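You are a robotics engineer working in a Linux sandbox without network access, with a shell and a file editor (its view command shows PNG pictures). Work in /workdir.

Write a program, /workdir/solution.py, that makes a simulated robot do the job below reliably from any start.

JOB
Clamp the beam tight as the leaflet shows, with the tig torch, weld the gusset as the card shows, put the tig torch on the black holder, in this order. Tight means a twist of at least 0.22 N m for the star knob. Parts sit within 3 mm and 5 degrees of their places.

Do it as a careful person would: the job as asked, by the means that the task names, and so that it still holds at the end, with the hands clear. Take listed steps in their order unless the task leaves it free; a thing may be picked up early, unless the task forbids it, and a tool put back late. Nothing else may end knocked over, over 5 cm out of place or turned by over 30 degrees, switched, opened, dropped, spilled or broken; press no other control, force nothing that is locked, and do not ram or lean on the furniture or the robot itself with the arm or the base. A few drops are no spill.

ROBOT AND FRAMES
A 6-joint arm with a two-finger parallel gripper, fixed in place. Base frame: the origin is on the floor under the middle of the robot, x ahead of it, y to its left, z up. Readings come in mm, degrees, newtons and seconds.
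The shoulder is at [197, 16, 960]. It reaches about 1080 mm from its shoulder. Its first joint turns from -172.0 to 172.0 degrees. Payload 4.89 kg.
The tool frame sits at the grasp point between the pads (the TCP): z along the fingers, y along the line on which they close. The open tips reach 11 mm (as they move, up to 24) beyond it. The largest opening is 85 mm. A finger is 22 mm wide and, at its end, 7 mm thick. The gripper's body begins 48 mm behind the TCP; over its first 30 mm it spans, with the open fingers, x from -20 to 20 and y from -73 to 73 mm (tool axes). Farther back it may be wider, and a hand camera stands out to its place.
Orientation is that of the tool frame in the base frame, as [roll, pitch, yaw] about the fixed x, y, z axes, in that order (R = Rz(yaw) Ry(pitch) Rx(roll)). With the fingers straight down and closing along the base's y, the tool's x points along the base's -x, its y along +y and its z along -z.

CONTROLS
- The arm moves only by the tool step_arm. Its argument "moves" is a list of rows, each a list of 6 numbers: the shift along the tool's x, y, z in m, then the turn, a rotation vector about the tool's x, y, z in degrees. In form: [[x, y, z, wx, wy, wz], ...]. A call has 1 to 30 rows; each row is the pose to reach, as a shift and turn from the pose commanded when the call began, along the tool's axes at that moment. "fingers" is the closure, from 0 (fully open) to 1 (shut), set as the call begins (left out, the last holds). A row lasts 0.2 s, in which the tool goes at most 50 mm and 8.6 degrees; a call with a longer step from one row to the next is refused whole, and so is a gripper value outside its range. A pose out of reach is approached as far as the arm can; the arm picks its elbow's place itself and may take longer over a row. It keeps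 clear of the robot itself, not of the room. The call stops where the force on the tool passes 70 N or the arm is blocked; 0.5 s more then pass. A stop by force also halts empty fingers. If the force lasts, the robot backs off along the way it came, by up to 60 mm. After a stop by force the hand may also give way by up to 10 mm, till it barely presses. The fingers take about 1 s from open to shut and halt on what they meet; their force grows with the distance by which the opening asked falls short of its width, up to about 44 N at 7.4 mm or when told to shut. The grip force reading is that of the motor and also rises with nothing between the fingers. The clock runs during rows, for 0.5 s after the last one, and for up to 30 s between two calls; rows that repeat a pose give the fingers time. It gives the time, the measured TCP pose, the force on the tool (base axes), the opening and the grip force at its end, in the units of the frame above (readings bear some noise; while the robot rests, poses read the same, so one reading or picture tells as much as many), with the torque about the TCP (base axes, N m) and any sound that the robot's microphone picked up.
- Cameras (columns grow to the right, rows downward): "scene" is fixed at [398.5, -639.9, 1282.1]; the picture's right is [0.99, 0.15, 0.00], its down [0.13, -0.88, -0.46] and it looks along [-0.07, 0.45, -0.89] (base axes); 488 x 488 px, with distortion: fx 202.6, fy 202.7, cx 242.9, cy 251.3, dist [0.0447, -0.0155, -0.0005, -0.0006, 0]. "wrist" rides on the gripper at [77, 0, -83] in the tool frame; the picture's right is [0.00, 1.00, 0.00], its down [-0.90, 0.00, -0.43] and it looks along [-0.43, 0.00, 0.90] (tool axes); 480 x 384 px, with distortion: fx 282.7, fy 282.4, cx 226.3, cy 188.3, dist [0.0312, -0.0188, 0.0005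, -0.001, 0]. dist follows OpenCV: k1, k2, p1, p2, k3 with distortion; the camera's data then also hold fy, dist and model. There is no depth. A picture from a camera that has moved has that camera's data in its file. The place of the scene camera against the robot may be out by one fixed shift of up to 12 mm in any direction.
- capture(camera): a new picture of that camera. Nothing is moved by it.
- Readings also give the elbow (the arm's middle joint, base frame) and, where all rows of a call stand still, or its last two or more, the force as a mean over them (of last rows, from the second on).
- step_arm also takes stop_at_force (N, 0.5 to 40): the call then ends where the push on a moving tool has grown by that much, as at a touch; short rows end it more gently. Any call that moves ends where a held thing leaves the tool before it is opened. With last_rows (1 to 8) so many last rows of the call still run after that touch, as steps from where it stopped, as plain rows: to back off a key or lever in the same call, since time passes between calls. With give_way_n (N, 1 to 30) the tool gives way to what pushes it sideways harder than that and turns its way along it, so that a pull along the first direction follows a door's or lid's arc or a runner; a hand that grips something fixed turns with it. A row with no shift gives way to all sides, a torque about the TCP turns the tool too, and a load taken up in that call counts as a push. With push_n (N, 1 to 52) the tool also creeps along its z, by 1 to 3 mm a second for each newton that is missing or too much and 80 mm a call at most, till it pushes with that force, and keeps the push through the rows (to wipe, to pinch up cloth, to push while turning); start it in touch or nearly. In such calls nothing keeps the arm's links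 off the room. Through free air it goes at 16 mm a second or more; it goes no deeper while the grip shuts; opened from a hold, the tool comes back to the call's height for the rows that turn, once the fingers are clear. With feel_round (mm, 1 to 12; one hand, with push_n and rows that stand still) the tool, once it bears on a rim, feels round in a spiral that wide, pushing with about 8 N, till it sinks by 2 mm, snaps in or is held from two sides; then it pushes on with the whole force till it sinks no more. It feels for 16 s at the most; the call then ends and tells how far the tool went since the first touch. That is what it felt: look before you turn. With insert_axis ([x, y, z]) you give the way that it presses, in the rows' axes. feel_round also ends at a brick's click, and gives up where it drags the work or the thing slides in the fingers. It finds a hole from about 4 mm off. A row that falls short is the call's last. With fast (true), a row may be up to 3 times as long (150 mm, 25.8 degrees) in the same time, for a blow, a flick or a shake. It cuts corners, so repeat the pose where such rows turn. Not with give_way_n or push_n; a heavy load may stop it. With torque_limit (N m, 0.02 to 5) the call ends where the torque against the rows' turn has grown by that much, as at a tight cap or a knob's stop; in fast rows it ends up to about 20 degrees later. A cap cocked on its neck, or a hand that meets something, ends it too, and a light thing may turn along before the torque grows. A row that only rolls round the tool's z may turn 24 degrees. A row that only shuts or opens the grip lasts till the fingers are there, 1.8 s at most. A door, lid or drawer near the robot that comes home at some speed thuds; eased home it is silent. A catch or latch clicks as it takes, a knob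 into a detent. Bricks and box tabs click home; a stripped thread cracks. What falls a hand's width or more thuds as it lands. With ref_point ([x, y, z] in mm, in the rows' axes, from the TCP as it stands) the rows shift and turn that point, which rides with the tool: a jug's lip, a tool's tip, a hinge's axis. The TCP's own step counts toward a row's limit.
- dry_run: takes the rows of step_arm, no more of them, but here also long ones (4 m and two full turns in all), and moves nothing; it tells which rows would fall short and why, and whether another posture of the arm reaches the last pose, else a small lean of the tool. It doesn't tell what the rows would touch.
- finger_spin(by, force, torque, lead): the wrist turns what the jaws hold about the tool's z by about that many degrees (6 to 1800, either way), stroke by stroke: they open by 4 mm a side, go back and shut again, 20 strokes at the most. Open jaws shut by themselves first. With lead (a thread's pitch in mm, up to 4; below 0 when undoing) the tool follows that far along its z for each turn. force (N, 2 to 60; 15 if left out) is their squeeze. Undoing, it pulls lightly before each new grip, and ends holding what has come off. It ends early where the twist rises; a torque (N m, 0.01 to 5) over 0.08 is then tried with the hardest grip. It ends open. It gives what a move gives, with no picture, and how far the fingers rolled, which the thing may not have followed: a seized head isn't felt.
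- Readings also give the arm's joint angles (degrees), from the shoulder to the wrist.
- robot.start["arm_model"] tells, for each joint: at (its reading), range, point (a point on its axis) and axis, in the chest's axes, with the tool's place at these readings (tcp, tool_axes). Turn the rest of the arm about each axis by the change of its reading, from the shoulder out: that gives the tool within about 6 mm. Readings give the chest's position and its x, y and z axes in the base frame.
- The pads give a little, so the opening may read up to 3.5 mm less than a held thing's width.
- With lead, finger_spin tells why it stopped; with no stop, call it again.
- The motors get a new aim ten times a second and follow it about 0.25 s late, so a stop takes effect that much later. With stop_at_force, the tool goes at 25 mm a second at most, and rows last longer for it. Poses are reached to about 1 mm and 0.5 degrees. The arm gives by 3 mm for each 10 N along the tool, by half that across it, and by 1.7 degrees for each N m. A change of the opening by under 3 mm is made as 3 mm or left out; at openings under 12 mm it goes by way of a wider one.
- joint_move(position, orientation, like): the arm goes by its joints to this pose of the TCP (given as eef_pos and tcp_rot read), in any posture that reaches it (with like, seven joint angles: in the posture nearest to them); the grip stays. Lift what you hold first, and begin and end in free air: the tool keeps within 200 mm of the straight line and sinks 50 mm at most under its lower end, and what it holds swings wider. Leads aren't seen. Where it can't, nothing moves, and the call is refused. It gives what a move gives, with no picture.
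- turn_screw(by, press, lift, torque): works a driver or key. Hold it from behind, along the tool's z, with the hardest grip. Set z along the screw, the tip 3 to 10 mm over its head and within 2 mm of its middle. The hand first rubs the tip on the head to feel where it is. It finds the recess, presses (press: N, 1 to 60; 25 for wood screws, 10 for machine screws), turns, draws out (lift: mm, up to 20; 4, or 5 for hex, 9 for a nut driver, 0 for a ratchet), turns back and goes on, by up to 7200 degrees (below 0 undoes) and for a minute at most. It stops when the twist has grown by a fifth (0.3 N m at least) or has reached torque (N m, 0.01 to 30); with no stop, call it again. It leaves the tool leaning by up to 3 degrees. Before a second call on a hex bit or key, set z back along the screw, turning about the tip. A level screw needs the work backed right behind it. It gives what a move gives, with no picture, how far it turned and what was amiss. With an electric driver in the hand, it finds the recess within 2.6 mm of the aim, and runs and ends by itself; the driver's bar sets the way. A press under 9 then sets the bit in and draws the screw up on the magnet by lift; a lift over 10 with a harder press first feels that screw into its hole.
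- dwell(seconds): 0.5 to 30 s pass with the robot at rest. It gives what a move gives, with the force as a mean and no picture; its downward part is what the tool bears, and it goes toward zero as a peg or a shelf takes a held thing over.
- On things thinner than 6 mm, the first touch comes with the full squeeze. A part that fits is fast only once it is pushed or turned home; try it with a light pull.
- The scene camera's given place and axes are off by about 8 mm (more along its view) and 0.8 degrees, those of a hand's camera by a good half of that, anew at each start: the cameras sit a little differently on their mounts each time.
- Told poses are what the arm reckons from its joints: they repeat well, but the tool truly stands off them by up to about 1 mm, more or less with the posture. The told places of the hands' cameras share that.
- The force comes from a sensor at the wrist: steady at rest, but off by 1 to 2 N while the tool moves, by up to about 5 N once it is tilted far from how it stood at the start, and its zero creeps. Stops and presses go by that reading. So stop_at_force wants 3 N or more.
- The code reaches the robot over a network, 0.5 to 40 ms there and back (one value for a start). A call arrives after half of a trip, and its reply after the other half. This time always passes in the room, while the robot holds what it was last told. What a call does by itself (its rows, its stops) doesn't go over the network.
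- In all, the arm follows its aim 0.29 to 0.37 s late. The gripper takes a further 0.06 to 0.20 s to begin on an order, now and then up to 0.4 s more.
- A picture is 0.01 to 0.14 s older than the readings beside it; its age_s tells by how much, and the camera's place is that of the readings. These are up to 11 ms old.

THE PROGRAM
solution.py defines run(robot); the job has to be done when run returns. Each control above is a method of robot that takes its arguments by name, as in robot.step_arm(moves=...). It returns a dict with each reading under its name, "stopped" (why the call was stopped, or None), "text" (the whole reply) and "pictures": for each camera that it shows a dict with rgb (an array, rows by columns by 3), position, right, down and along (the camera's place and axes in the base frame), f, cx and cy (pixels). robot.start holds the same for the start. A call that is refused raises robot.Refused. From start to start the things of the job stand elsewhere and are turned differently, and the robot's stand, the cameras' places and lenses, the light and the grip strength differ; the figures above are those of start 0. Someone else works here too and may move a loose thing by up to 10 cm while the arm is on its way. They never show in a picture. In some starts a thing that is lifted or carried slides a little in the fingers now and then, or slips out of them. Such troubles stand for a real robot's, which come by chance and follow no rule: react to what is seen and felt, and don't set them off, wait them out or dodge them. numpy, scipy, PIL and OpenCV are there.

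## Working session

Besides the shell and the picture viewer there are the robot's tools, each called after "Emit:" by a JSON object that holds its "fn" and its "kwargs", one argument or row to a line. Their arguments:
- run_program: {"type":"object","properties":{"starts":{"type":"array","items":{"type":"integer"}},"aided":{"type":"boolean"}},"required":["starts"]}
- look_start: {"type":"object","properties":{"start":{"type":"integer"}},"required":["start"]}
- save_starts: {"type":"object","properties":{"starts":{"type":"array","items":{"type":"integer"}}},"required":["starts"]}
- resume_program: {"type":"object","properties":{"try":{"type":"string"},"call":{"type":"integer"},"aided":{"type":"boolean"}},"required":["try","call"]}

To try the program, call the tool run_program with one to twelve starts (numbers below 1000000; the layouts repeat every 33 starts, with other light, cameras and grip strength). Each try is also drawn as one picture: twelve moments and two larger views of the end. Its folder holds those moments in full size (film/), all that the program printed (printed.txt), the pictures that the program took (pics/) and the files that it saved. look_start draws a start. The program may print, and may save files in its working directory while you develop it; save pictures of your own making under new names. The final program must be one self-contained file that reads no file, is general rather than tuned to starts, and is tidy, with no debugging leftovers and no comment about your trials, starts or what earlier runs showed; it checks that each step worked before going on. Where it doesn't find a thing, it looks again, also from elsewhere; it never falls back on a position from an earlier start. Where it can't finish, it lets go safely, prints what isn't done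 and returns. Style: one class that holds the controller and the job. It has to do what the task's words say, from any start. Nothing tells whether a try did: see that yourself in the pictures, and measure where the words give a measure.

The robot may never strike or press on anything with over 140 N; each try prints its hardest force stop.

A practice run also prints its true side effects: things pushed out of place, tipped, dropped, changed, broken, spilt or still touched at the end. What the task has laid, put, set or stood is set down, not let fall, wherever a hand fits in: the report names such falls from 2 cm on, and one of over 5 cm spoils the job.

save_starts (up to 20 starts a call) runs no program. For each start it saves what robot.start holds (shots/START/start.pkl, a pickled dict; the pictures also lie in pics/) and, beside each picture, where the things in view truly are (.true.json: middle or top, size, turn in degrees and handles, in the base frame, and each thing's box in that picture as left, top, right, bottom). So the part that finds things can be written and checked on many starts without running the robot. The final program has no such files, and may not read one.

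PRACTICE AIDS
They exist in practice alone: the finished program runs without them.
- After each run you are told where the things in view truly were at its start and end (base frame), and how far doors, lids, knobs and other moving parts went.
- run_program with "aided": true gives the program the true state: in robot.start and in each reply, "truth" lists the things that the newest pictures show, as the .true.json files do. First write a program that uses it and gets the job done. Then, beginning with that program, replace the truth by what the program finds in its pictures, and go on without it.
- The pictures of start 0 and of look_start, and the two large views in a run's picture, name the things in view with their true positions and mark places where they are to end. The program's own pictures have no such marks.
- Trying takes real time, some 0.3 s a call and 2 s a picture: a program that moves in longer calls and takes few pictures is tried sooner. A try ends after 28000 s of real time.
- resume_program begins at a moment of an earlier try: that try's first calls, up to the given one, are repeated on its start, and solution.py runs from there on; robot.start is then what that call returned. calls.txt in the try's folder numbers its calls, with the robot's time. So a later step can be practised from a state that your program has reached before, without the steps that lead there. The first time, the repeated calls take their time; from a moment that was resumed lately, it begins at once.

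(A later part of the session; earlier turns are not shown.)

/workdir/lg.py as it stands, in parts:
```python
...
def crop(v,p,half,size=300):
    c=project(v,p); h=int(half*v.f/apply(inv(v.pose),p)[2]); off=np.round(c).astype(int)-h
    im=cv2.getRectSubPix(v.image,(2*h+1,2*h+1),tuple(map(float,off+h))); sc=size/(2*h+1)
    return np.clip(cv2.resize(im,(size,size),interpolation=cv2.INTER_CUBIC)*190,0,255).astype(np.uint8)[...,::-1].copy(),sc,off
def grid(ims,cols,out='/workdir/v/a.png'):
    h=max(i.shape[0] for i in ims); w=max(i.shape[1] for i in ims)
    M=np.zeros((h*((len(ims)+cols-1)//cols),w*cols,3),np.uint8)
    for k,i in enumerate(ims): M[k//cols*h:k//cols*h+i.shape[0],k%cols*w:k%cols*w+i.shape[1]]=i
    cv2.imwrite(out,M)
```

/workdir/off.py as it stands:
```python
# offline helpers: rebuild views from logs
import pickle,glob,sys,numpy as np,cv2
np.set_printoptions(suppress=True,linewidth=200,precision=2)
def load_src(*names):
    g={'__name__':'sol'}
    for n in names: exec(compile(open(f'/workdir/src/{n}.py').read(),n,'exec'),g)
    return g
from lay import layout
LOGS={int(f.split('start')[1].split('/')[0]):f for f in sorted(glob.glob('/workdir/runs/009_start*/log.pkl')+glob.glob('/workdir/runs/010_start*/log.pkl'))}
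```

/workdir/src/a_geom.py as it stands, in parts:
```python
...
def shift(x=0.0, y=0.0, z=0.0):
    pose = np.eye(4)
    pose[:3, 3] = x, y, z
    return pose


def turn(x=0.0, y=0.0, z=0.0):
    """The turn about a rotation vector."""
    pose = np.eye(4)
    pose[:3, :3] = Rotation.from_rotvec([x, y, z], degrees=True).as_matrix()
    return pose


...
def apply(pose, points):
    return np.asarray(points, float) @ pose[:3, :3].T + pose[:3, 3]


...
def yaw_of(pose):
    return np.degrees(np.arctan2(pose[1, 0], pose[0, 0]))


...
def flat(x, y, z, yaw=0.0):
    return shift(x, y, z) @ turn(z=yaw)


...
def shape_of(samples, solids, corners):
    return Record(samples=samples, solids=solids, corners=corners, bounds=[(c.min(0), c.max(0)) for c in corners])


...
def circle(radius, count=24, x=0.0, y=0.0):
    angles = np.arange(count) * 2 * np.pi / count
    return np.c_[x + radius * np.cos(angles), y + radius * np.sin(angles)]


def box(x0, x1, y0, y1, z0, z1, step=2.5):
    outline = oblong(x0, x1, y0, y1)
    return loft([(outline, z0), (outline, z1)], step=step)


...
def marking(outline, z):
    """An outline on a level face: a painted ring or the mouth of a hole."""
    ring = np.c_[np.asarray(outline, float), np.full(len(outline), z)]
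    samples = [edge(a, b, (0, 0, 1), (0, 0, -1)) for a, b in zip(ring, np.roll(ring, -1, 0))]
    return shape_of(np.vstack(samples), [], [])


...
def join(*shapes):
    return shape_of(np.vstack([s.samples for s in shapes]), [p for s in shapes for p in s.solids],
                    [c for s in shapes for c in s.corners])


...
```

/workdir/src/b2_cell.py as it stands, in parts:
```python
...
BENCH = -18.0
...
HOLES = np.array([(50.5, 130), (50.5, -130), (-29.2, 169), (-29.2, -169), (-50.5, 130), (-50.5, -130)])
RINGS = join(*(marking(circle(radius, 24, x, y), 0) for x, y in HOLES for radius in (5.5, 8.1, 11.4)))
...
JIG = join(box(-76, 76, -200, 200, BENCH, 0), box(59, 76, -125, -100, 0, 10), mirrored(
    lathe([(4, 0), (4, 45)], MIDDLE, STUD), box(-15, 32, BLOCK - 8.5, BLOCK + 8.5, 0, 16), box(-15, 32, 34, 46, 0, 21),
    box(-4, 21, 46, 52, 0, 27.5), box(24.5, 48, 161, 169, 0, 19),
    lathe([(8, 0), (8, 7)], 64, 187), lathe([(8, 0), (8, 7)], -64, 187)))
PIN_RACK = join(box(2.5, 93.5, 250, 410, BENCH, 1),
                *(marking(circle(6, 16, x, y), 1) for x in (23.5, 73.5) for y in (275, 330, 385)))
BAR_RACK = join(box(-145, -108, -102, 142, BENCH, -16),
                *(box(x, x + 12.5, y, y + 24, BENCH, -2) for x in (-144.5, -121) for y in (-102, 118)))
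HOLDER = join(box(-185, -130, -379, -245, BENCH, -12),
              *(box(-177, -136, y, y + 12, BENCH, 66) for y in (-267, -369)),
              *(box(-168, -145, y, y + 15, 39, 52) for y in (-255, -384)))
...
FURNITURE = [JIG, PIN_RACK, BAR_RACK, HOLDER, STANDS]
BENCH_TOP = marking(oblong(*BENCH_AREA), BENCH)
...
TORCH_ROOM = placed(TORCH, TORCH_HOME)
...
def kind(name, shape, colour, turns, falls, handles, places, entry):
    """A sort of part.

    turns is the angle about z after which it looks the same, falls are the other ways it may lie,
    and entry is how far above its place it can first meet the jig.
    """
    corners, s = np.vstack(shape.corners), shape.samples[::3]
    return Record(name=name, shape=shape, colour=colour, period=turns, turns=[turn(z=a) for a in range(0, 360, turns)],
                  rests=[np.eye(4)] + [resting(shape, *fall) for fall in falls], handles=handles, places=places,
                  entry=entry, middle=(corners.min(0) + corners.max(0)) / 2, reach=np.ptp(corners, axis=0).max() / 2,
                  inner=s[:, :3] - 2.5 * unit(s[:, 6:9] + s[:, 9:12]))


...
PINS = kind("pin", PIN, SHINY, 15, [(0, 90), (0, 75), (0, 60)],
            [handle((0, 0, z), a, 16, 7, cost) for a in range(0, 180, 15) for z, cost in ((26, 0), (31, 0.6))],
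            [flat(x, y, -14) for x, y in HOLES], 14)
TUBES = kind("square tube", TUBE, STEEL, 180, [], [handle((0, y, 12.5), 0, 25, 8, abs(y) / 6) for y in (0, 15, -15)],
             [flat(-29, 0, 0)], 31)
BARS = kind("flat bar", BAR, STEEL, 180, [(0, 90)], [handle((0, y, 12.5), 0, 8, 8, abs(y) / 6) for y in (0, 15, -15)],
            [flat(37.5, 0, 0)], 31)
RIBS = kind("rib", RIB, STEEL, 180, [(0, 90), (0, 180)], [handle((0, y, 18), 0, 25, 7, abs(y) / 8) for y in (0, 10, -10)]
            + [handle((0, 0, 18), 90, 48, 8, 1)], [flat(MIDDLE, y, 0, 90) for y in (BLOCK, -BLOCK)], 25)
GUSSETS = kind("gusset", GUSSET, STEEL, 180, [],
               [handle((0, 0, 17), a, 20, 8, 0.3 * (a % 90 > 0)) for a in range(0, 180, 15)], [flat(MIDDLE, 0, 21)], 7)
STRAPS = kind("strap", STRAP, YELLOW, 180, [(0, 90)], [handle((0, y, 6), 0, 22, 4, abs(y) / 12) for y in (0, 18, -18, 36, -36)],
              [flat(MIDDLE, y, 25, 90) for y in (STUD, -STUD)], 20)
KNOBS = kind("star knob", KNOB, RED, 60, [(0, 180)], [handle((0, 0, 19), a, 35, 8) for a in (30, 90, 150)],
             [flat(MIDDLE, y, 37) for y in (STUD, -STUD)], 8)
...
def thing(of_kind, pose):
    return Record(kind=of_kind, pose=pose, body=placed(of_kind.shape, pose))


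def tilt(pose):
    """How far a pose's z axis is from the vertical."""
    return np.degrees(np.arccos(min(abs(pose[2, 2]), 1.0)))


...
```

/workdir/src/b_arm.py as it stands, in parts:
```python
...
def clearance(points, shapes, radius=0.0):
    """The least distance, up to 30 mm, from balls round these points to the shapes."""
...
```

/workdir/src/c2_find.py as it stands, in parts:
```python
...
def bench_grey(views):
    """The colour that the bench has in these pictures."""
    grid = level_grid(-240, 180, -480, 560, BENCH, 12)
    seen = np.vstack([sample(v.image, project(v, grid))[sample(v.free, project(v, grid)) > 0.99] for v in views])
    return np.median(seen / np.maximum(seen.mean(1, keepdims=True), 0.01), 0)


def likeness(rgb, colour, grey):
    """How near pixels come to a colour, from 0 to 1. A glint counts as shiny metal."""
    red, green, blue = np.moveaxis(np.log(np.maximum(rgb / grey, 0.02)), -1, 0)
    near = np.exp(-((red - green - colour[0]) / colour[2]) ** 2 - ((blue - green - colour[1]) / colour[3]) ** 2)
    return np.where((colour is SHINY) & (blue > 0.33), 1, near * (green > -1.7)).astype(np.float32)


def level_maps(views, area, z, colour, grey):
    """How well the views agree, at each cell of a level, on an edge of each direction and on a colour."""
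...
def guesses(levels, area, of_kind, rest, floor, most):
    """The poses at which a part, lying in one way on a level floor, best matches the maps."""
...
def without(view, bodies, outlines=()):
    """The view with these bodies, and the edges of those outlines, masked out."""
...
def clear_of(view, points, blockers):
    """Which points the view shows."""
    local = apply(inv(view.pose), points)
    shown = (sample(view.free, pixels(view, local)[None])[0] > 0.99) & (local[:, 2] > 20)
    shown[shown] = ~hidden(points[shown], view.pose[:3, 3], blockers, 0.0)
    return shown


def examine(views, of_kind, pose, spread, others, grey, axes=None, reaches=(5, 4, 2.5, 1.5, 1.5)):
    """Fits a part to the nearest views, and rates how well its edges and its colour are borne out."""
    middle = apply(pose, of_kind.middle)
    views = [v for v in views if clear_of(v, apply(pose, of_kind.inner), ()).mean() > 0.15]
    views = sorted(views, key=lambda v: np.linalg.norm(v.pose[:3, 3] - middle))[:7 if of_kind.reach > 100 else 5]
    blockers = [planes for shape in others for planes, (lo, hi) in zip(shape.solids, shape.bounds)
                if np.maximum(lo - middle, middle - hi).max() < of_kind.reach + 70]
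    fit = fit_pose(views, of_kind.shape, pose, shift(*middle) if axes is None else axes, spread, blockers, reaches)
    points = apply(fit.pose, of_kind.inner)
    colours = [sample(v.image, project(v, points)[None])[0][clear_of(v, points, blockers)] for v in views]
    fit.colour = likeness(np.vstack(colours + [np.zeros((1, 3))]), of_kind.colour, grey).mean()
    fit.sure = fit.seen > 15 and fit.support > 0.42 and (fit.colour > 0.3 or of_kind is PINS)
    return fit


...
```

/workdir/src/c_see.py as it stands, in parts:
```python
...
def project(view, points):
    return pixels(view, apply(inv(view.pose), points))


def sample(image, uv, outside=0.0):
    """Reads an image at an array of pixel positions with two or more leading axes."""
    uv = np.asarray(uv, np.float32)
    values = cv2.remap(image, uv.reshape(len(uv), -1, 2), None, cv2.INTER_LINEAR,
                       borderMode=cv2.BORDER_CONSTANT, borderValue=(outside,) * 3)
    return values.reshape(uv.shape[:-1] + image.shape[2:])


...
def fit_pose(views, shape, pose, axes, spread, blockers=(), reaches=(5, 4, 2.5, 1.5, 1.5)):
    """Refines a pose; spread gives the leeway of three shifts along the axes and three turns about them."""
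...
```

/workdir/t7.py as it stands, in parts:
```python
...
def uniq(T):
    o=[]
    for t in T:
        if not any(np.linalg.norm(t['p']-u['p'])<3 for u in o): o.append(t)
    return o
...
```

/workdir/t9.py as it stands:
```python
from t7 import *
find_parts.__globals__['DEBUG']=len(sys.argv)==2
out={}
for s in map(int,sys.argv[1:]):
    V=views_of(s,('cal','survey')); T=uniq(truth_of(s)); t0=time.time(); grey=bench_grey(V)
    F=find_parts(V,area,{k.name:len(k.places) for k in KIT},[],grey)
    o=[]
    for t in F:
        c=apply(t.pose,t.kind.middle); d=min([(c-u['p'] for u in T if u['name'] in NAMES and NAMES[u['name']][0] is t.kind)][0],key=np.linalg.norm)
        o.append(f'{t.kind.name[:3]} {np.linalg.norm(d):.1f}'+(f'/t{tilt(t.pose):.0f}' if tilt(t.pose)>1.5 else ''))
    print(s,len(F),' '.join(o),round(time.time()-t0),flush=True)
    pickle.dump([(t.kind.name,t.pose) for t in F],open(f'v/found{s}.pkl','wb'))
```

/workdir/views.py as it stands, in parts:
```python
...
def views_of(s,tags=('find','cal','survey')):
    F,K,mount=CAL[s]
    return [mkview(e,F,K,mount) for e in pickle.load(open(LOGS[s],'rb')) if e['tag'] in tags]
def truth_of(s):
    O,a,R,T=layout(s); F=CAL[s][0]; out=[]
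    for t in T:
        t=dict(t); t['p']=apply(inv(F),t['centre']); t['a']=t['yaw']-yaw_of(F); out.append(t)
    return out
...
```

View /workdir/v/a.png

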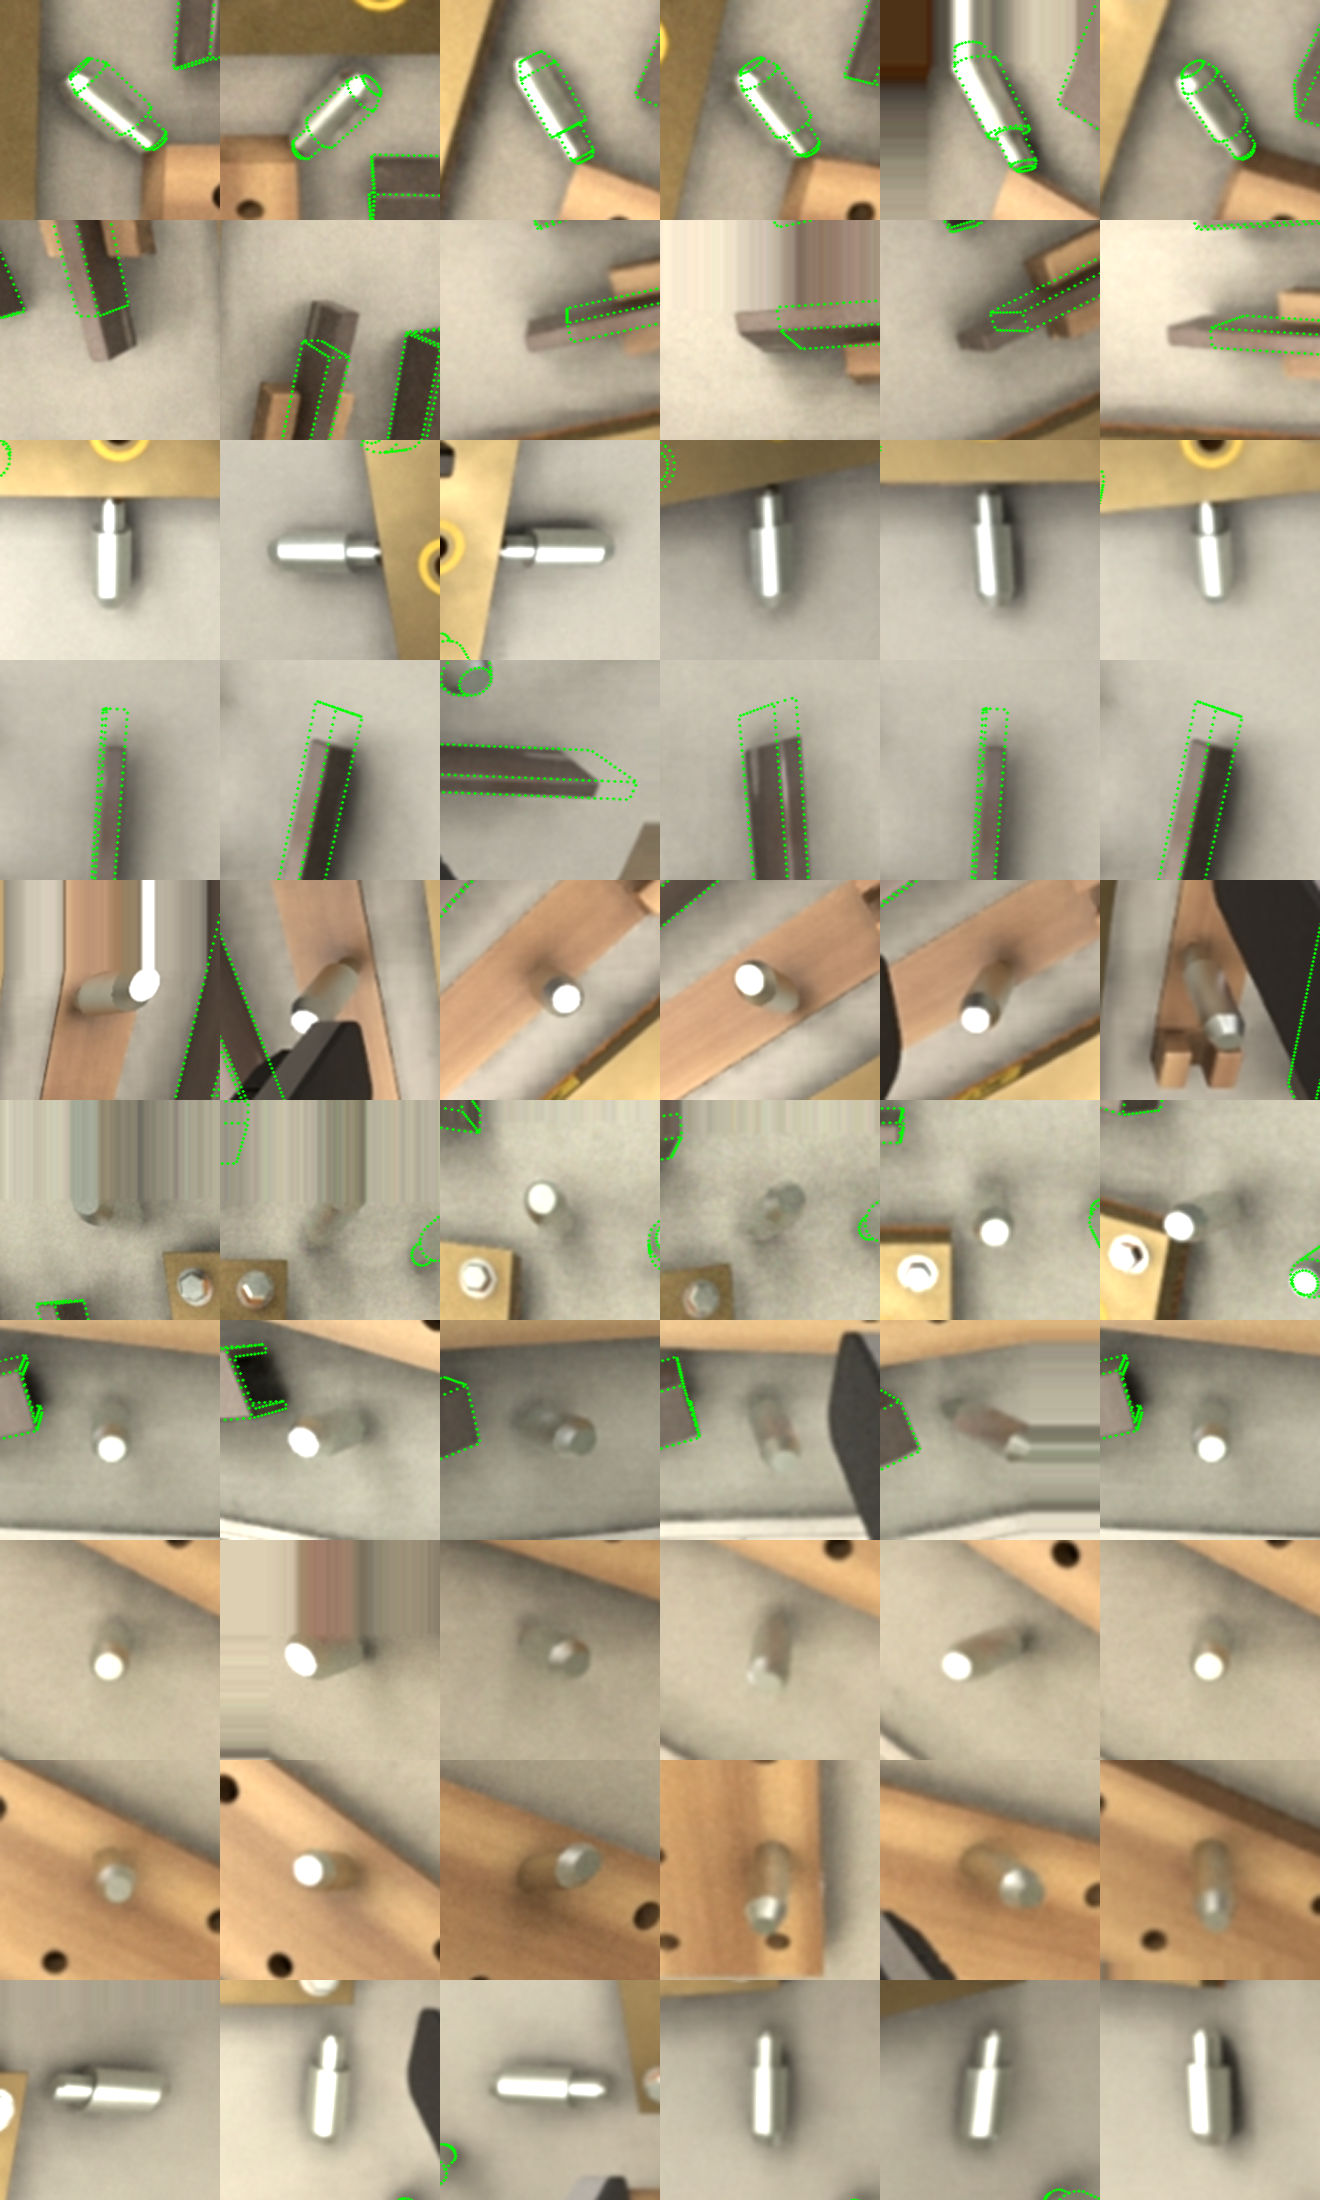

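```bash
cd /workdir && python3 - <<'EOF'
p='src/c2_find.py'; s=open(p).read()
s=s[:s.index('def examine(')]+'''def best_views(views, points, count):
    """The views that show these points largest."""
    merits = [clear_of(v, points, ()) @ np.linalg.norm(points - v.pose[:3, 3], axis=1) ** -2.0 for v in views]
    return {k for k in np.argsort(merits)[-count:] if merits[k] > 0.1 * max(merits)}


def examine(views, of_kind, pose, spread, others, grey, axes=None, reaches=(5, 4, 2.5, 1.5, 1.5)):
    """Fits a part to the best views, and rates how well its edges and its colour are borne out."""
    middle, inner = apply(pose, of_kind.middle), apply(pose, of_kind.inner)
    pieces = [inner[of_kind.inner[:, 1] * side > 120] for side in (1, -1)] if of_kind.long else []
    views = [views[k] for k in best_views(views, inner, 5 - len(pieces)).union(*(best_views(views, p, 3) for p in pieces))]
    blockers = [planes for shape in others for planes, (lo, hi) in zip(shape.solids, shape.bounds)
                if np.maximum(lo - middle, middle - hi).max() < of_kind.reach + 70]
    fit = fit_pose(views, of_kind.shape, pose, shift(*middle) if axes is None else axes, spread, blockers, reaches)
    top = apply(fit.pose, of_kind.inner[inner[:, 2] >= np.percentile(inner[:, 2], 75)])
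    colours = [sample(v.image, project(v, top)[None])[0][clear_of(v, top, blockers)] for v in views]
    fit.colour = likeness(np.vstack(colours + [np.zeros((1, 3))]), of_kind.colour, grey).mean()
    fit.sure = fit.seen > 15 and fit.support > 0.42 and fit.colour > 0.25
    return fit


def leeway(of_kind, pose, rise=0.0, rock=0.0):
    """How far a part may be off a pose: three shifts and three turns."""
    swing = min(150 / of_kind.reach, 10)
    return [3, 3, rise, rock * swing, rock * swing, 0 if of_kind is PINS and tilt(pose) < 10 else swing]


def slid(views, shape, pose):
    """The pose of a long part, moved along its length to where its ends show best."""
    ends = shape_of(shape.samples[np.abs(shape.samples[:, 1]) > 145], shape.solids, shape.corners)
    views = [views[k] for y in (-160, 160) for k in best_views(views, apply(pose, [(0, y - 20, 12), (0, y + 20, 12)]), 3)]
    fits = [fit_pose(views, ends, pose @ shift(y=y), pose, [0, 4, 0, 0, 0, 0], reaches=(4, 2, 1.5)) for y in range(-24, 25, 6)]
    return max(fits, key=lambda f: f.support).pose


def refined(views, of_kind, pose, others, grey):
    """The fit of a part as it lies on the level, or tilted where that is clearly better."""
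    level = examine(views, of_kind, pose, leeway(of_kind, pose, 1.0), others, grey)
    if level.support < 0.3:
        return level
    if of_kind.long:
        level = examine(views, of_kind, slid(views, of_kind.shape, level.pose), leeway(of_kind, pose, 1.0), others, grey)
    tilted = examine(views, of_kind, level.pose, leeway(of_kind, pose, 3.0, 1.0), others, grey)
    return tilted if tilted.support > level.support + 0.1 or 10 < tilt(pose) < 85 else level


def overlap(part, shapes):
    """How deep a part lies in the shapes. The spigot of a pin in a hole doesn't count."""
    inner = np.vstack([part.kind.inner, part.kind.middle])
    if part.kind is PINS and np.linalg.norm(SOCKETS - part.pose[:2, 3], axis=1).min() < 3:
        inner = inner[inner[:, 2] > 16]
    return -clearance(apply(part.pose, inner), shapes, 2.0)


def find_parts(views, area, wanted, known, grey, on_jig=False):
    """Finds up to the wanted number of each kind of part, besides the known things."""
    found, clutter = [], [HOLDER, TORCH_ROOM] + ([] if on_jig else [JIG])
    outlines = [PIN_RACK, BAR_RACK, BENCH_TOP] + ([JIG, RINGS] if on_jig else [])
    views = [without(v, [t.body for t in known] + clutter, outlines) for v in views]
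    for of_kind, upright in product((STRAPS, KNOBS, GUSSETS, TUBES, BARS, RIBS, PINS), (True, False)):
        missing = wanted.get(of_kind.name, 0) - sum(t.kind is of_kind for t in found)
        if missing <= 0:
            continue
        clean = [without(v, [t.body for t in found]) for v in views]
        levels = lru_cache(None)(lambda z: level_maps(clean, area, z, of_kind.colour, grey))
        floors = [BENCH] + [BENCH + 5] * (upright and of_kind is PINS) + [0, 24] * on_jig
        options = [g for rest, floor in product(of_kind.rests[:1] if upright else of_kind.rests[1:], floors)
                   for g in guesses(levels, area, of_kind, rest, floor, missing + 2)]
        fits = [refined(clean, of_kind, pose, (), grey)
                for _, pose in sorted(options, key=lambda g: -g[0])[:2 * missing + 6]]
        for fit in sorted(fits, key=lambda f: -f.support * (0.5 + f.colour)):
            part = thing(of_kind, fit.pose)
            good = missing and fit.sure and overlap(part, FURNITURE + [t.body for t in known + found]) < 4
            if DEBUG: print('   ', of_kind.name, upright, apply(fit.pose, of_kind.middle).round(), round(tilt(fit.pose)), round(yaw_of(fit.pose @ turn(y=-90))), f'{fit.support:.2f} {fit.colour:.2f} {fit.seen:.0f}', round(overlap(part, FURNITURE + [t.body for t in known + found]), 1), good)
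            if good:
                found.append(part)
                missing -= 1
    return found
DEBUG = False
'''
open(p,'w').write(s)
p='src/b2_cell.py'; s=open(p).read()
s=s.replace('''PIN_RACK = join(box(2.5, 93.5, 250, 410, BENCH, 1),
                *(marking(circle(6, 16, x, y), 1) for x in (23.5, 73.5) for y in (275, 330, 385)))''','''SOCKETS = np.vstack([HOLES, list(product((23.5, 73.5), (275, 330, 385)))])
PIN_RACK = join(box(2.5, 93.5, 250, 410, BENCH, 1), *(marking(circle(6, 16, x, y), 1) for x, y in SOCKETS[6:]))''')
s=s.replace('''                  inner=s[:, :3]''','''                  long=np.ptp(corners[:, 1]) > 200, inner=s[:, :3]''')
open(p,'w').write(s)
EOF
cat > par.sh <<'EOF'
#!/bin/bash
(python3 $1 2 31 0 10 11 13 17 > /tmp/a.txt 2>&1 &  python3 $1 20 21 24 30 34 36 37 > /tmp/b.txt 2>&1; wait; cat /tmp/a.txt /tmp/b.txt)
EOF
chmod +x par.sh; export OMP_NUM_THREADS=1 OPENBLAS_NUM_THREADS=1; ./par.sh t9.py; python3 t9.py 37 | grep pin
```

```text
2 14 str 1.2 str 1.4 sta 0.6 sta 1.2 squ 0.4 fla 0.4 rib 0.8 rib 0.7 pin 0.5 pin 0.7 pin 0.3 pin 0.3 pin 0.8 pin 1.7/t90 28
31 14 str 1.9 str 1.9 sta 1.3 sta 1.5 squ 1.3 fla 15.1 rib 1.6 rib 1.3 pin 1.3 pin 0.9 pin 1.8 pin 1.2 pin 1.5 pin 3.2/t86 30
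0 14 str 1.7 str 1.1 sta 1.3 sta 2.5 squ 1.0 fla 2.0 rib 1.8 rib 2.3 pin 2.2 pin 1.9 pin 2.2 pin 1.8 pin 2.3 pin 2.8 23
10 13 str 1.3 str 1.2 sta 0.8 sta 1.6 squ 1.4 fla 1.0 rib 1.4 rib 0.7 pin 1.3 pin 1.4 pin 1.2 pin 0.5 pin 0.9 33
11 14 str 1.1 str 1.6 sta 1.7 sta 1.5 squ 1.1 fla 1.0/t3 rib 1.7 rib 204.5/t87 pin 1.2 pin 2.0 pin 1.4 pin 1.2 pin 1.3 pin 1.3/t90 33
13 14 str 1.7 str 1.4 sta 1.6 sta 0.7 squ 1.2 fla 1.2 rib 0.8 rib 1.1 pin 0.6 pin 1.6 pin 0.2 pin 0.8 pin 1.1 pin 0.6/t90 29
17 15 str 0.6 str 0.8 sta 1.1 sta 0.8 gus 13.5 squ 1.6 fla 1.1 rib 0.5 rib 0.5 pin 1.0 pin 0.4 pin 0.5 pin 0.5 pin 1.3 pin 0.8 19
20 15 str 1.2 str 1.3 sta 1.3 sta 1.5 gus 14.1 squ 0.9 fla 1.2 rib 0.9 rib 0.8 pin 1.3 pin 1.4 pin 0.9 pin 1.2 pin 1.3 pin 2.4/t90 31
21 14 str 0.8 str 1.5 sta 0.7 sta 0.8 squ 1.3 fla 0.8 rib 1.6 rib 0.9 pin 1.5 pin 1.6 pin 1.2 pin 1.6 pin 1.4 pin 1.7 20
24 14 str 1.1 str 1.2 sta 0.5 sta 0.3 squ 0.6 fla 1.2 rib 0.5 rib 0.8 pin 0.5 pin 1.5 pin 1.0 pin 1.3 pin 0.9 pin 2.3/t90 35
30 14 str 1.4 str 1.5 sta 0.9 sta 1.4 squ 0.8 fla 1.2 rib 1.5 rib 1.4 pin 1.3 pin 1.2 pin 1.0 pin 1.4 pin 0.9 pin 1.2/t90 30
34 14 str 1.2 str 1.1 sta 1.7 sta 1.1 squ 1.6 fla 3.3/t5 rib 1.4 rib 1.8 pin 1.3 pin 1.3 pin 1.6 pin 1.4 pin 1.9 pin 3.4/t54 28
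36 14 str 0.8 str 0.5 sta 0.8 sta 0.8 squ 1.2 fla 1.5 rib 0.3 rib 1.3 pin 1.4 pin 0.7 pin 0.6 pin 0.4 pin 0.7 pin 0.6 20
37 13 str 1.9 str 1.3 sta 0.8 sta 0.8 squ 1.2 fla 0.9 rib 1.2 rib 1.4 pin 1.2 pin 1.4 pin 1.2 pin 0.9 pin 1.2 28
    pin True [-37. 360.   4.] 0 8 0.63 0.74 293 -30.0 True
    pin True [-37. 360.   4.] 0 0 0.61 0.75 289 9.9 False
    pin True [-77. 304.   4.] 0 8 0.60 0.73 277 -30.0 True
    pin True [-77. 304.   4.] 1 101 0.60 0.70 294 9.7 False
    pin True [-154.  282.    4.] 1 66 0.56 0.78 123 -30.0 True
    pin True [-154.  282.    4.] 0 8 0.55 0.78 124 9.8 False
    pin True [172. 230.   4.] 0 8 0.56 0.72 309 -8.2 True
    pin True [172. 230.   5.] 0 0 0.56 0.72 307 9.7 False
    pin True [169. 410.   4.] 0 8 0.50 0.67 242 -11.3 True
    pin True [169. 410.   5.] 0 0 0.45 0.67 239 9.4 False
    pin True [204.  35.   9.] 0 0 0.25 0.34 295 -8.6 False
    pin True [205.  21.  10.] 0 0 0.27 0.28 300 -8.1 False
    pin True [110. 182.   4.] 0 0 0.21 0.49 283 -26.2 False
    pin True [205.  39.   5.] 0 0 0.21 0.33 295 -6.2 False
    pin True [100. 182.   4.] 0 0 0.18 0.45 277 -15.5 False
    pin True [106. 181.   9.] 0 0 0.16 0.41 283 -22.4 False
    pin False [114. 192. -10.] 90 0 0.34 0.89 413 -16.0 False
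    pin False [115. 194.  -3.] 60 -175 0.29 0.56 325 -17.5 False
    pin False [115. 196.  -8.] 75 178 0.29 0.50 355 -15.9 False
    pin False [ 143. -164.  -12.] 90 -73 0.29 0.16 378 -30.0 False
    pin False [ 132. -454.   -3.] 60 121 0.26 0.20 173 -30.0 False
    pin False [ 94. 173.  -7.] 75 79 0.18 0.48 372 -8.9 False
    pin False [ 99. 173. -10.] 90 -92 0.24 0.19 371 -15.2 False
    pin False [125. 171.  -8.] 75 97 0.14 0.55 371 -30.0 False
37 13 str 1.9 str 1.3 sta 0.8 sta 0.8 squ 1.2 fla 0.9 rib 1.2 rib 1.4 pin 1.2 pin 1.4 pin 1.2 pin 0.9 pin 1.2 27
```

```bash
cd /workdir && cat > t13.py <<'EOF'
from t7 import *
import lg
ims=[]
for s in (2,31,10,11,13,20,24,30,34,37):
    V=views_of(s,('cal','survey')); T=uniq(truth_of(s)); g=bench_grey(V)
    t=[t for t in T if t['name']=='locating pin' and t['tilt']>20][0]
    VV=[V[k] for k in best_views(V,t['p'][None],6)]
    print(s,t['p'],t['tilt'],t['a'])
    for v in (VV*6)[:6]:
        im,sc,off=lg.crop(v,t['p'],36,200); ims.append(im)
lg.grid(ims,6)
EOF
python3 t13.py
```

```text
2 [-99.94  75.8   -8.46] 84 -81.0208437446304
31 [-171.04  138.63   -9.12] 90 87.00526875965771
10 [-10.8  231.77  -9.55] 90 -219.0076160180893
11 [101.46 125.39 -10.98] 90 88.99274710308931
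13 [ 35.28 438.17  -9.26] 90 181.92865708613607
20 [-100.69   23.3    -9.14] 84 -94.02623372149435
24 [107.62  73.47 -10.08] 90 -86.96392343997265
30 [102.1  436.59  -9.96] 90 -46.05324982686583
34 [-162.24   29.79   -3.49] 61 -104.08555387628631
37 [114.88 193.82  -9.26] 90 85.92140710419963
```

View /workdir/v/a.png

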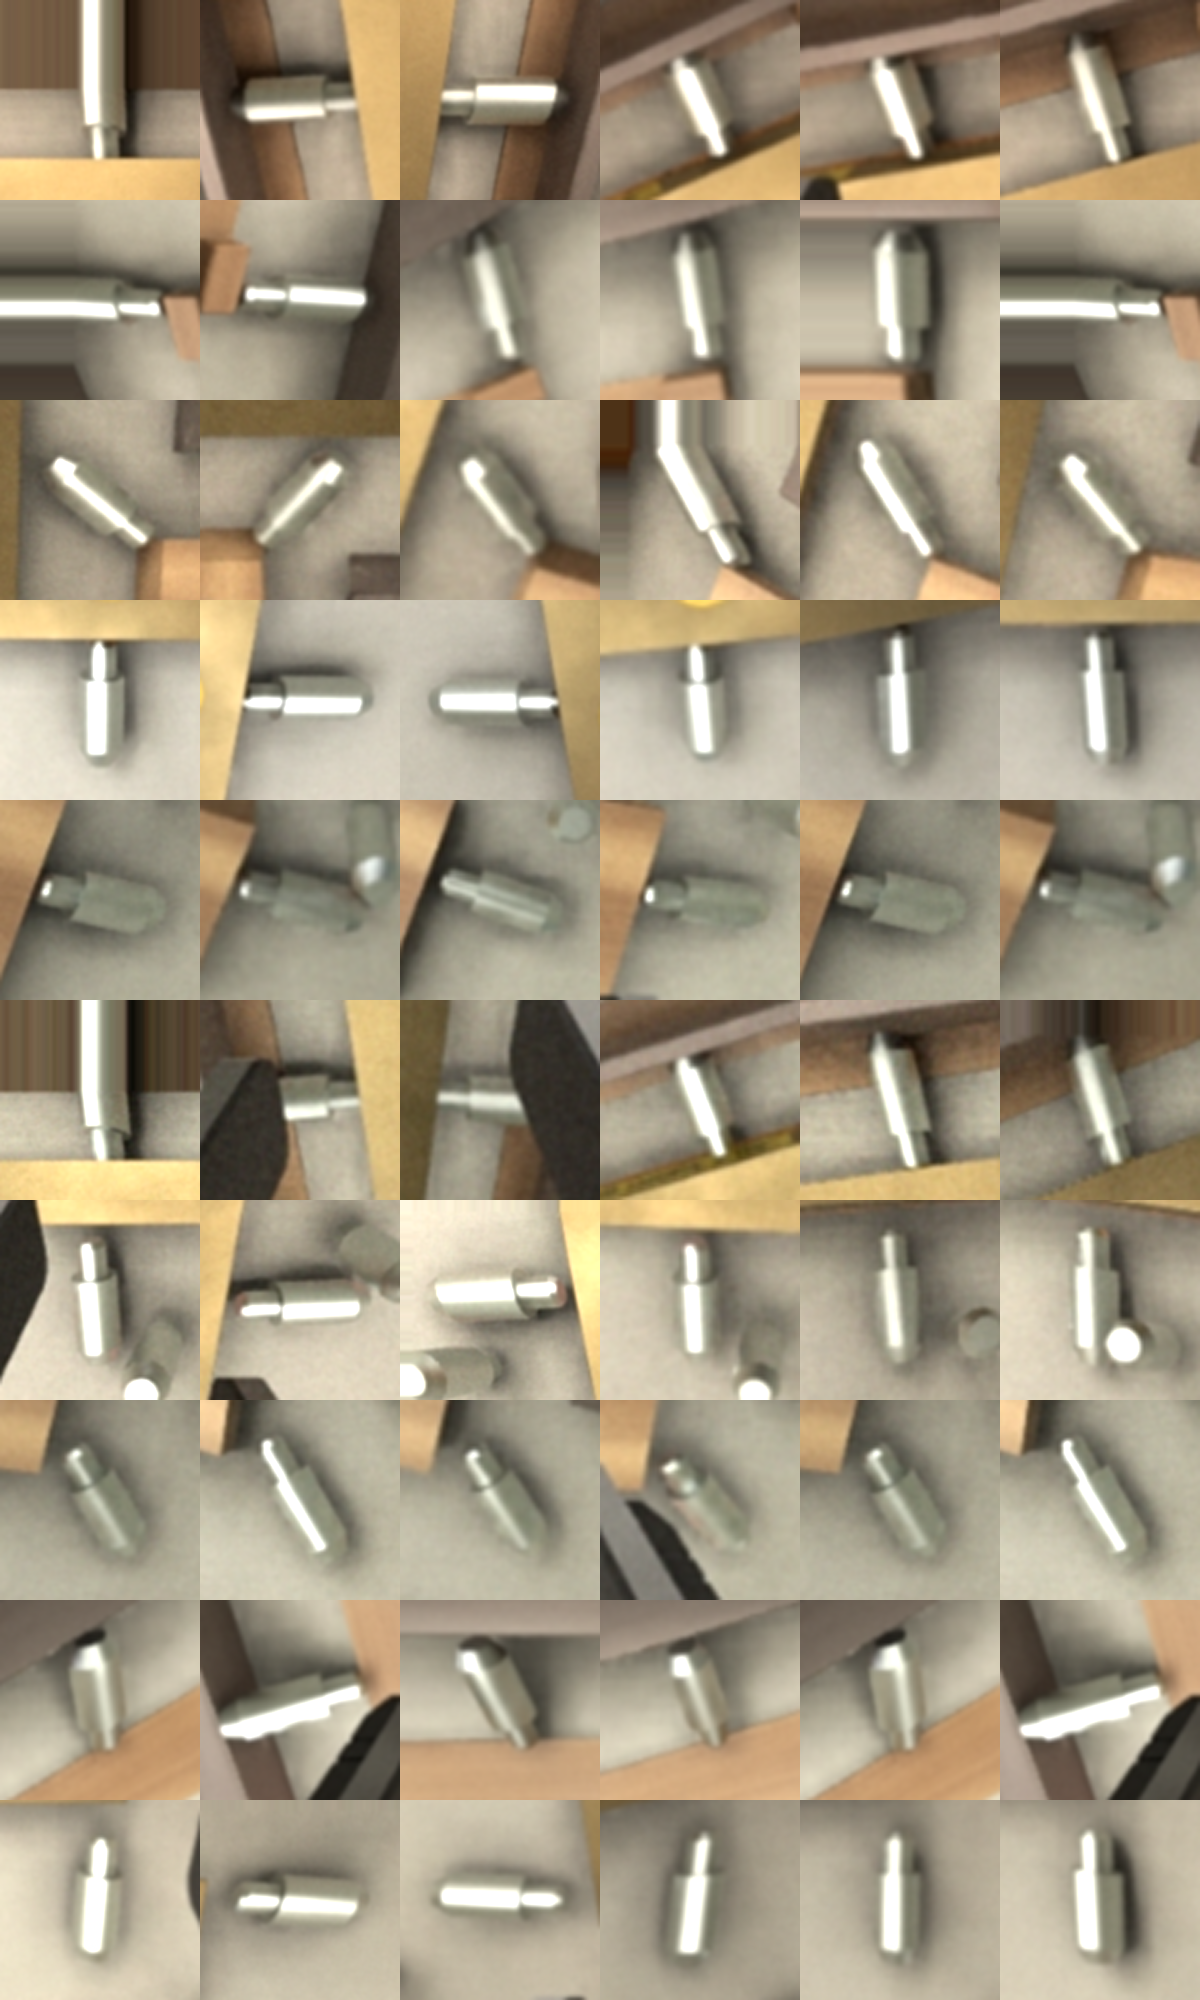

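```bash
cd /workdir && cat > t14.py <<'EOF'
from t7 import *
import lg
def var(V,mode,p):
    out=[]
    for v in V:
        w=Record(**vars(v))
        if mode=='clip1': w.image=np.minimum(v.image,1.0)
        elif mode=='clip.85': w.image=np.minimum(v.image,.85)
        elif mode.startswith('loc'):
            m=cv2.medianBlur(np.clip(v.image*128,0,255).astype(np.uint8),41).astype(np.float32)/128
            w.image=np.minimum(v.image,m*float(mode[3:]))
        out.append(w)
    return out
for s in map(int,sys.argv[1:]):
    T=uniq(truth_of(s)); t=[t for t in T if t['name']=='locating pin' and t['tilt']>20]
    if not t: continue
    t=t[0]; V=views_of(s,('cal','survey')); g=bench_grey(V)
    V=[V[k] for k in best_views(V,t['p']+np.array([[0,0,0],[20,0,0],[-20,0,0],[0,20,0],[0,-20,0]]),7)]
    o=[]
    for mode in ('base','clip1','clip.85','loc1.0','loc1.1'):
        W=var(V,mode,t['p']); r=[]
        for flip in (0,180):
            best=None
            for d in (-4,0,4) if flip else (0,):
                P=flat(*t['p'],t['a']-90+flip)@turn(y=t['tilt'] if not flip else 180-t['tilt'])@shift(0,0.7,-22.5+d)
                f=examine(W,PINS,P,leeway(PINS,P,1.0),[JIG,PIN_RACK],g,reaches=(3,2.5,1.5,1.5))
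                if best is None or f.support>best.support: best=f
            r.append(best)
        e=apply(r[0].pose,PINS.middle)-t['p']
        o.append(f'{mode} {r[0].support:.2f}/{r[1].support:.2f} e{np.linalg.norm(e):.1f}')
    print(s,' | '.join(o),flush=True)
EOF
export OMP_NUM_THREADS=1 OPENBLAS_NUM_THREADS=1; ./par.sh t14.py
```

```text
2 base 0.46/0.42 e1.0 | clip1 0.52/0.41 e1.1 | clip.85 0.53/0.43 e1.1 | loc1.0 0.52/0.38 e0.8 | loc1.1 0.56/0.41 e0.9
31 base 0.36/0.44 e3.1 | clip1 0.37/0.48 e2.1 | clip.85 0.36/0.49 e1.6 | loc1.0 0.36/0.48 e1.3 | loc1.1 0.37/0.51 e1.2
10 base 0.37/0.49 e1.4 | clip1 0.38/0.48 e1.3 | clip.85 0.39/0.49 e0.9 | loc1.0 0.39/0.50 e0.6 | loc1.1 0.40/0.50 e0.8
11 base 0.56/0.44 e1.2 | clip1 0.53/0.42 e1.0 | clip.85 0.48/0.36 e0.9 | loc1.0 0.55/0.42 e0.8 | loc1.1 0.55/0.43 e0.9
13 base 0.60/0.41 e0.5 | clip1 0.60/0.41 e0.5 | clip.85 0.61/0.41 e0.5 | loc1.0 0.59/0.38 e0.5 | loc1.1 0.61/0.40 e0.6
20 base 0.45/0.42 e1.9 | clip1 0.52/0.42 e1.9 | clip.85 0.52/0.41 e1.9 | loc1.0 0.50/0.39 e1.6 | loc1.1 0.54/0.42 e1.7
24 base 0.43/0.49 e1.9 | clip1 0.36/0.45 e1.9 | clip.85 0.29/0.46 e1.7 | loc1.0 0.39/0.50 e1.7 | loc1.1 0.39/0.51 e1.4
30 base 0.38/0.52 e1.2 | clip1 0.37/0.53 e1.3 | clip.85 0.36/0.53 e1.2 | loc1.0 0.35/0.54 e1.0 | loc1.1 0.38/0.55 e1.3
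34 base 0.54/0.39 e1.1 | clip1 0.46/0.34 e1.7 | clip.85 0.45/0.31 e1.7 | loc1.0 0.45/0.32 e1.4 | loc1.1 0.47/0.33 e1.7
37 base 0.39/0.35 e0.6 | clip1 0.37/0.38 e2.0 | clip.85 0.34/0.37 e1.5 | loc1.0 0.36/0.39 e0.7 | loc1.1 0.36/0.39 e1.2
```

```bash
cd /workdir && python3 - <<'EOF'
p='src/c2_find.py'; s=open(p).read()
s=s.replace('''    top = apply(fit.pose, of_kind.inner[inner[:, 2] >= np.percentile(inner[:, 2], 75)])
''','''    top = apply(fit.pose, of_kind.inner[inner[:, 2] >= np.percentile(inner[:, 2], 75 * (of_kind is PINS))])
''')
s=s.replace('''    fit.sure = fit.seen > 15 and fit.support > 0.42 and fit.colour > 0.25
''','''    fit.merit = (fit.seen > 15) * fit.support * (0.5 + fit.colour)
    fit.sure = fit.merit > 0.42
''')
s=s.replace("key=lambda f: -f.support * (0.5 + f.colour))","key=lambda f: -f.merit)")
open(p,'w').write(s)
EOF
export OMP_NUM_THREADS=1 OPENBLAS_NUM_THREADS=1; ./par.sh t9.py; python3 t9.py 31 | grep bar;  python3 t9.py 11 | grep rib
```

```text
2 15 str 1.2 str 1.4 sta 1.2 sta 0.6 gus 0.2 squ 0.4 fla 0.4 rib 0.8 rib 0.7 pin 0.5 pin 0.7 pin 0.3 pin 0.3 pin 0.8 pin 1.7/t90 22
31 15 str 1.9 str 1.9 sta 1.3 sta 1.5 gus 1.8 squ 1.3 fla 1.7 rib 1.6 rib 1.3 pin 1.3 pin 0.9 pin 1.8 pin 1.2 pin 1.5 pin 3.2/t86 22
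0 15 str 1.7 str 1.1 sta 1.3 sta 2.5 gus 1.6 squ 1.0 fla 2.0 rib 1.8 rib 2.3 pin 2.2 pin 1.9 pin 2.2 pin 1.8 pin 2.3 pin 2.8 14
10 15 str 1.3 str 1.2 sta 0.8 sta 1.6 gus 0.8 squ 1.4 fla 1.0 rib 1.4 rib 0.7 pin 1.3 pin 1.4 pin 1.2 pin 0.5 pin 0.9 pin 1.4/t73 26
11 14 str 1.1 str 1.6 sta 1.7 sta 1.5 gus 1.9 squ 1.1 fla 1.0/t3 rib 1.7 pin 1.2 pin 2.0 pin 1.4 pin 1.2 pin 1.3 pin 1.3/t90 30
13 15 str 1.4 str 1.7 sta 1.6 sta 0.7 gus 0.5 squ 1.2 fla 1.2 rib 0.8 rib 1.1 pin 0.6 pin 1.6 pin 0.2 pin 0.8 pin 1.1 pin 0.6/t90 26
17 15 str 0.6 str 0.8 sta 1.1 sta 0.8 gus 0.7 squ 1.6 fla 1.1 rib 0.5 rib 0.5 pin 1.0 pin 0.4 pin 0.5 pin 0.5 pin 1.3 pin 0.8 16
20 15 str 1.2 str 1.3 sta 1.3 sta 1.5 gus 0.9 squ 0.9 fla 1.2 rib 0.9 rib 0.8 pin 1.3 pin 1.4 pin 0.9 pin 1.2 pin 1.3 pin 2.4/t90 23
21 15 str 0.8 str 1.5 sta 0.7 sta 0.8 gus 1.5 squ 1.3 fla 0.8 rib 1.6 rib 0.9 pin 1.5 pin 1.6 pin 1.2 pin 1.6 pin 1.4 pin 1.7 16
24 15 str 1.1 str 1.2 sta 0.3 sta 0.5 gus 1.0 squ 0.6 fla 1.2 rib 0.5 rib 0.8 pin 0.5 pin 1.5 pin 1.0 pin 1.3 pin 0.9 pin 2.3/t90 22
30 15 str 1.4 str 1.5 sta 1.4 sta 0.9 gus 0.7 squ 0.8 fla 1.2 rib 1.4 rib 1.5 pin 1.3 pin 1.2 pin 1.0 pin 1.4 pin 0.9 pin 1.2/t90 25
34 15 str 1.2 str 1.1 sta 1.7 sta 1.1 gus 1.3 squ 1.6 fla 3.3/t5 rib 1.4 rib 1.8 pin 1.3 pin 1.3 pin 1.6 pin 1.4 pin 1.9 pin 3.4/t54 24
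36 15 str 0.8 str 0.5 sta 0.8 sta 0.8 gus 0.5 squ 1.2 fla 1.5 rib 1.3 rib 0.3 pin 1.4 pin 0.7 pin 0.6 pin 0.4 pin 0.7 pin 0.6 18
37 15 str 1.9 str 1.3 sta 0.8 sta 0.8 gus 1.4 squ 1.2 fla 0.9 rib 1.4 rib 1.2 pin 1.2 pin 1.4 pin 1.2 pin 0.9 pin 1.2 pin 1.7/t90 27
    flat bar True [-102. -128.   -6.] 0 174 0.54 0.70 1021 -4.6 True
    flat bar True [-102. -128.   -6.] 0 174 0.54 0.70 1020 6.0 0
    flat bar True [-103. -142.   -5.] 0 174 0.56 0.65 943 5.9 0
    rib True [-92. 284.  -5.] 0 72 0.70 0.79 388 -30.0 True
    rib True [176. 273.  -6.] 0 84 0.67 0.75 414 9.0 False
    rib False [176. 273.  -6.] 90 84 0.60 0.73 498 10.6 False
    rib False [176. 273.  -6.] 0 -96 0.46 0.72 560 9.9 False
    rib False [174. 250.  -7.] 0 -95 0.30 0.35 601 9.5 False
    rib False [178. 295.  -7.] 0 -96 0.28 0.30 535 11.7 False
11 14 str 1.1 str 1.6 sta 1.7 sta 1.5 gus 1.9 squ 1.1 fla 1.0/t3 rib 1.7 pin 1.2 pin 2.0 pin 1.4 pin 1.2 pin 1.3 pin 1.3/t90 25
```

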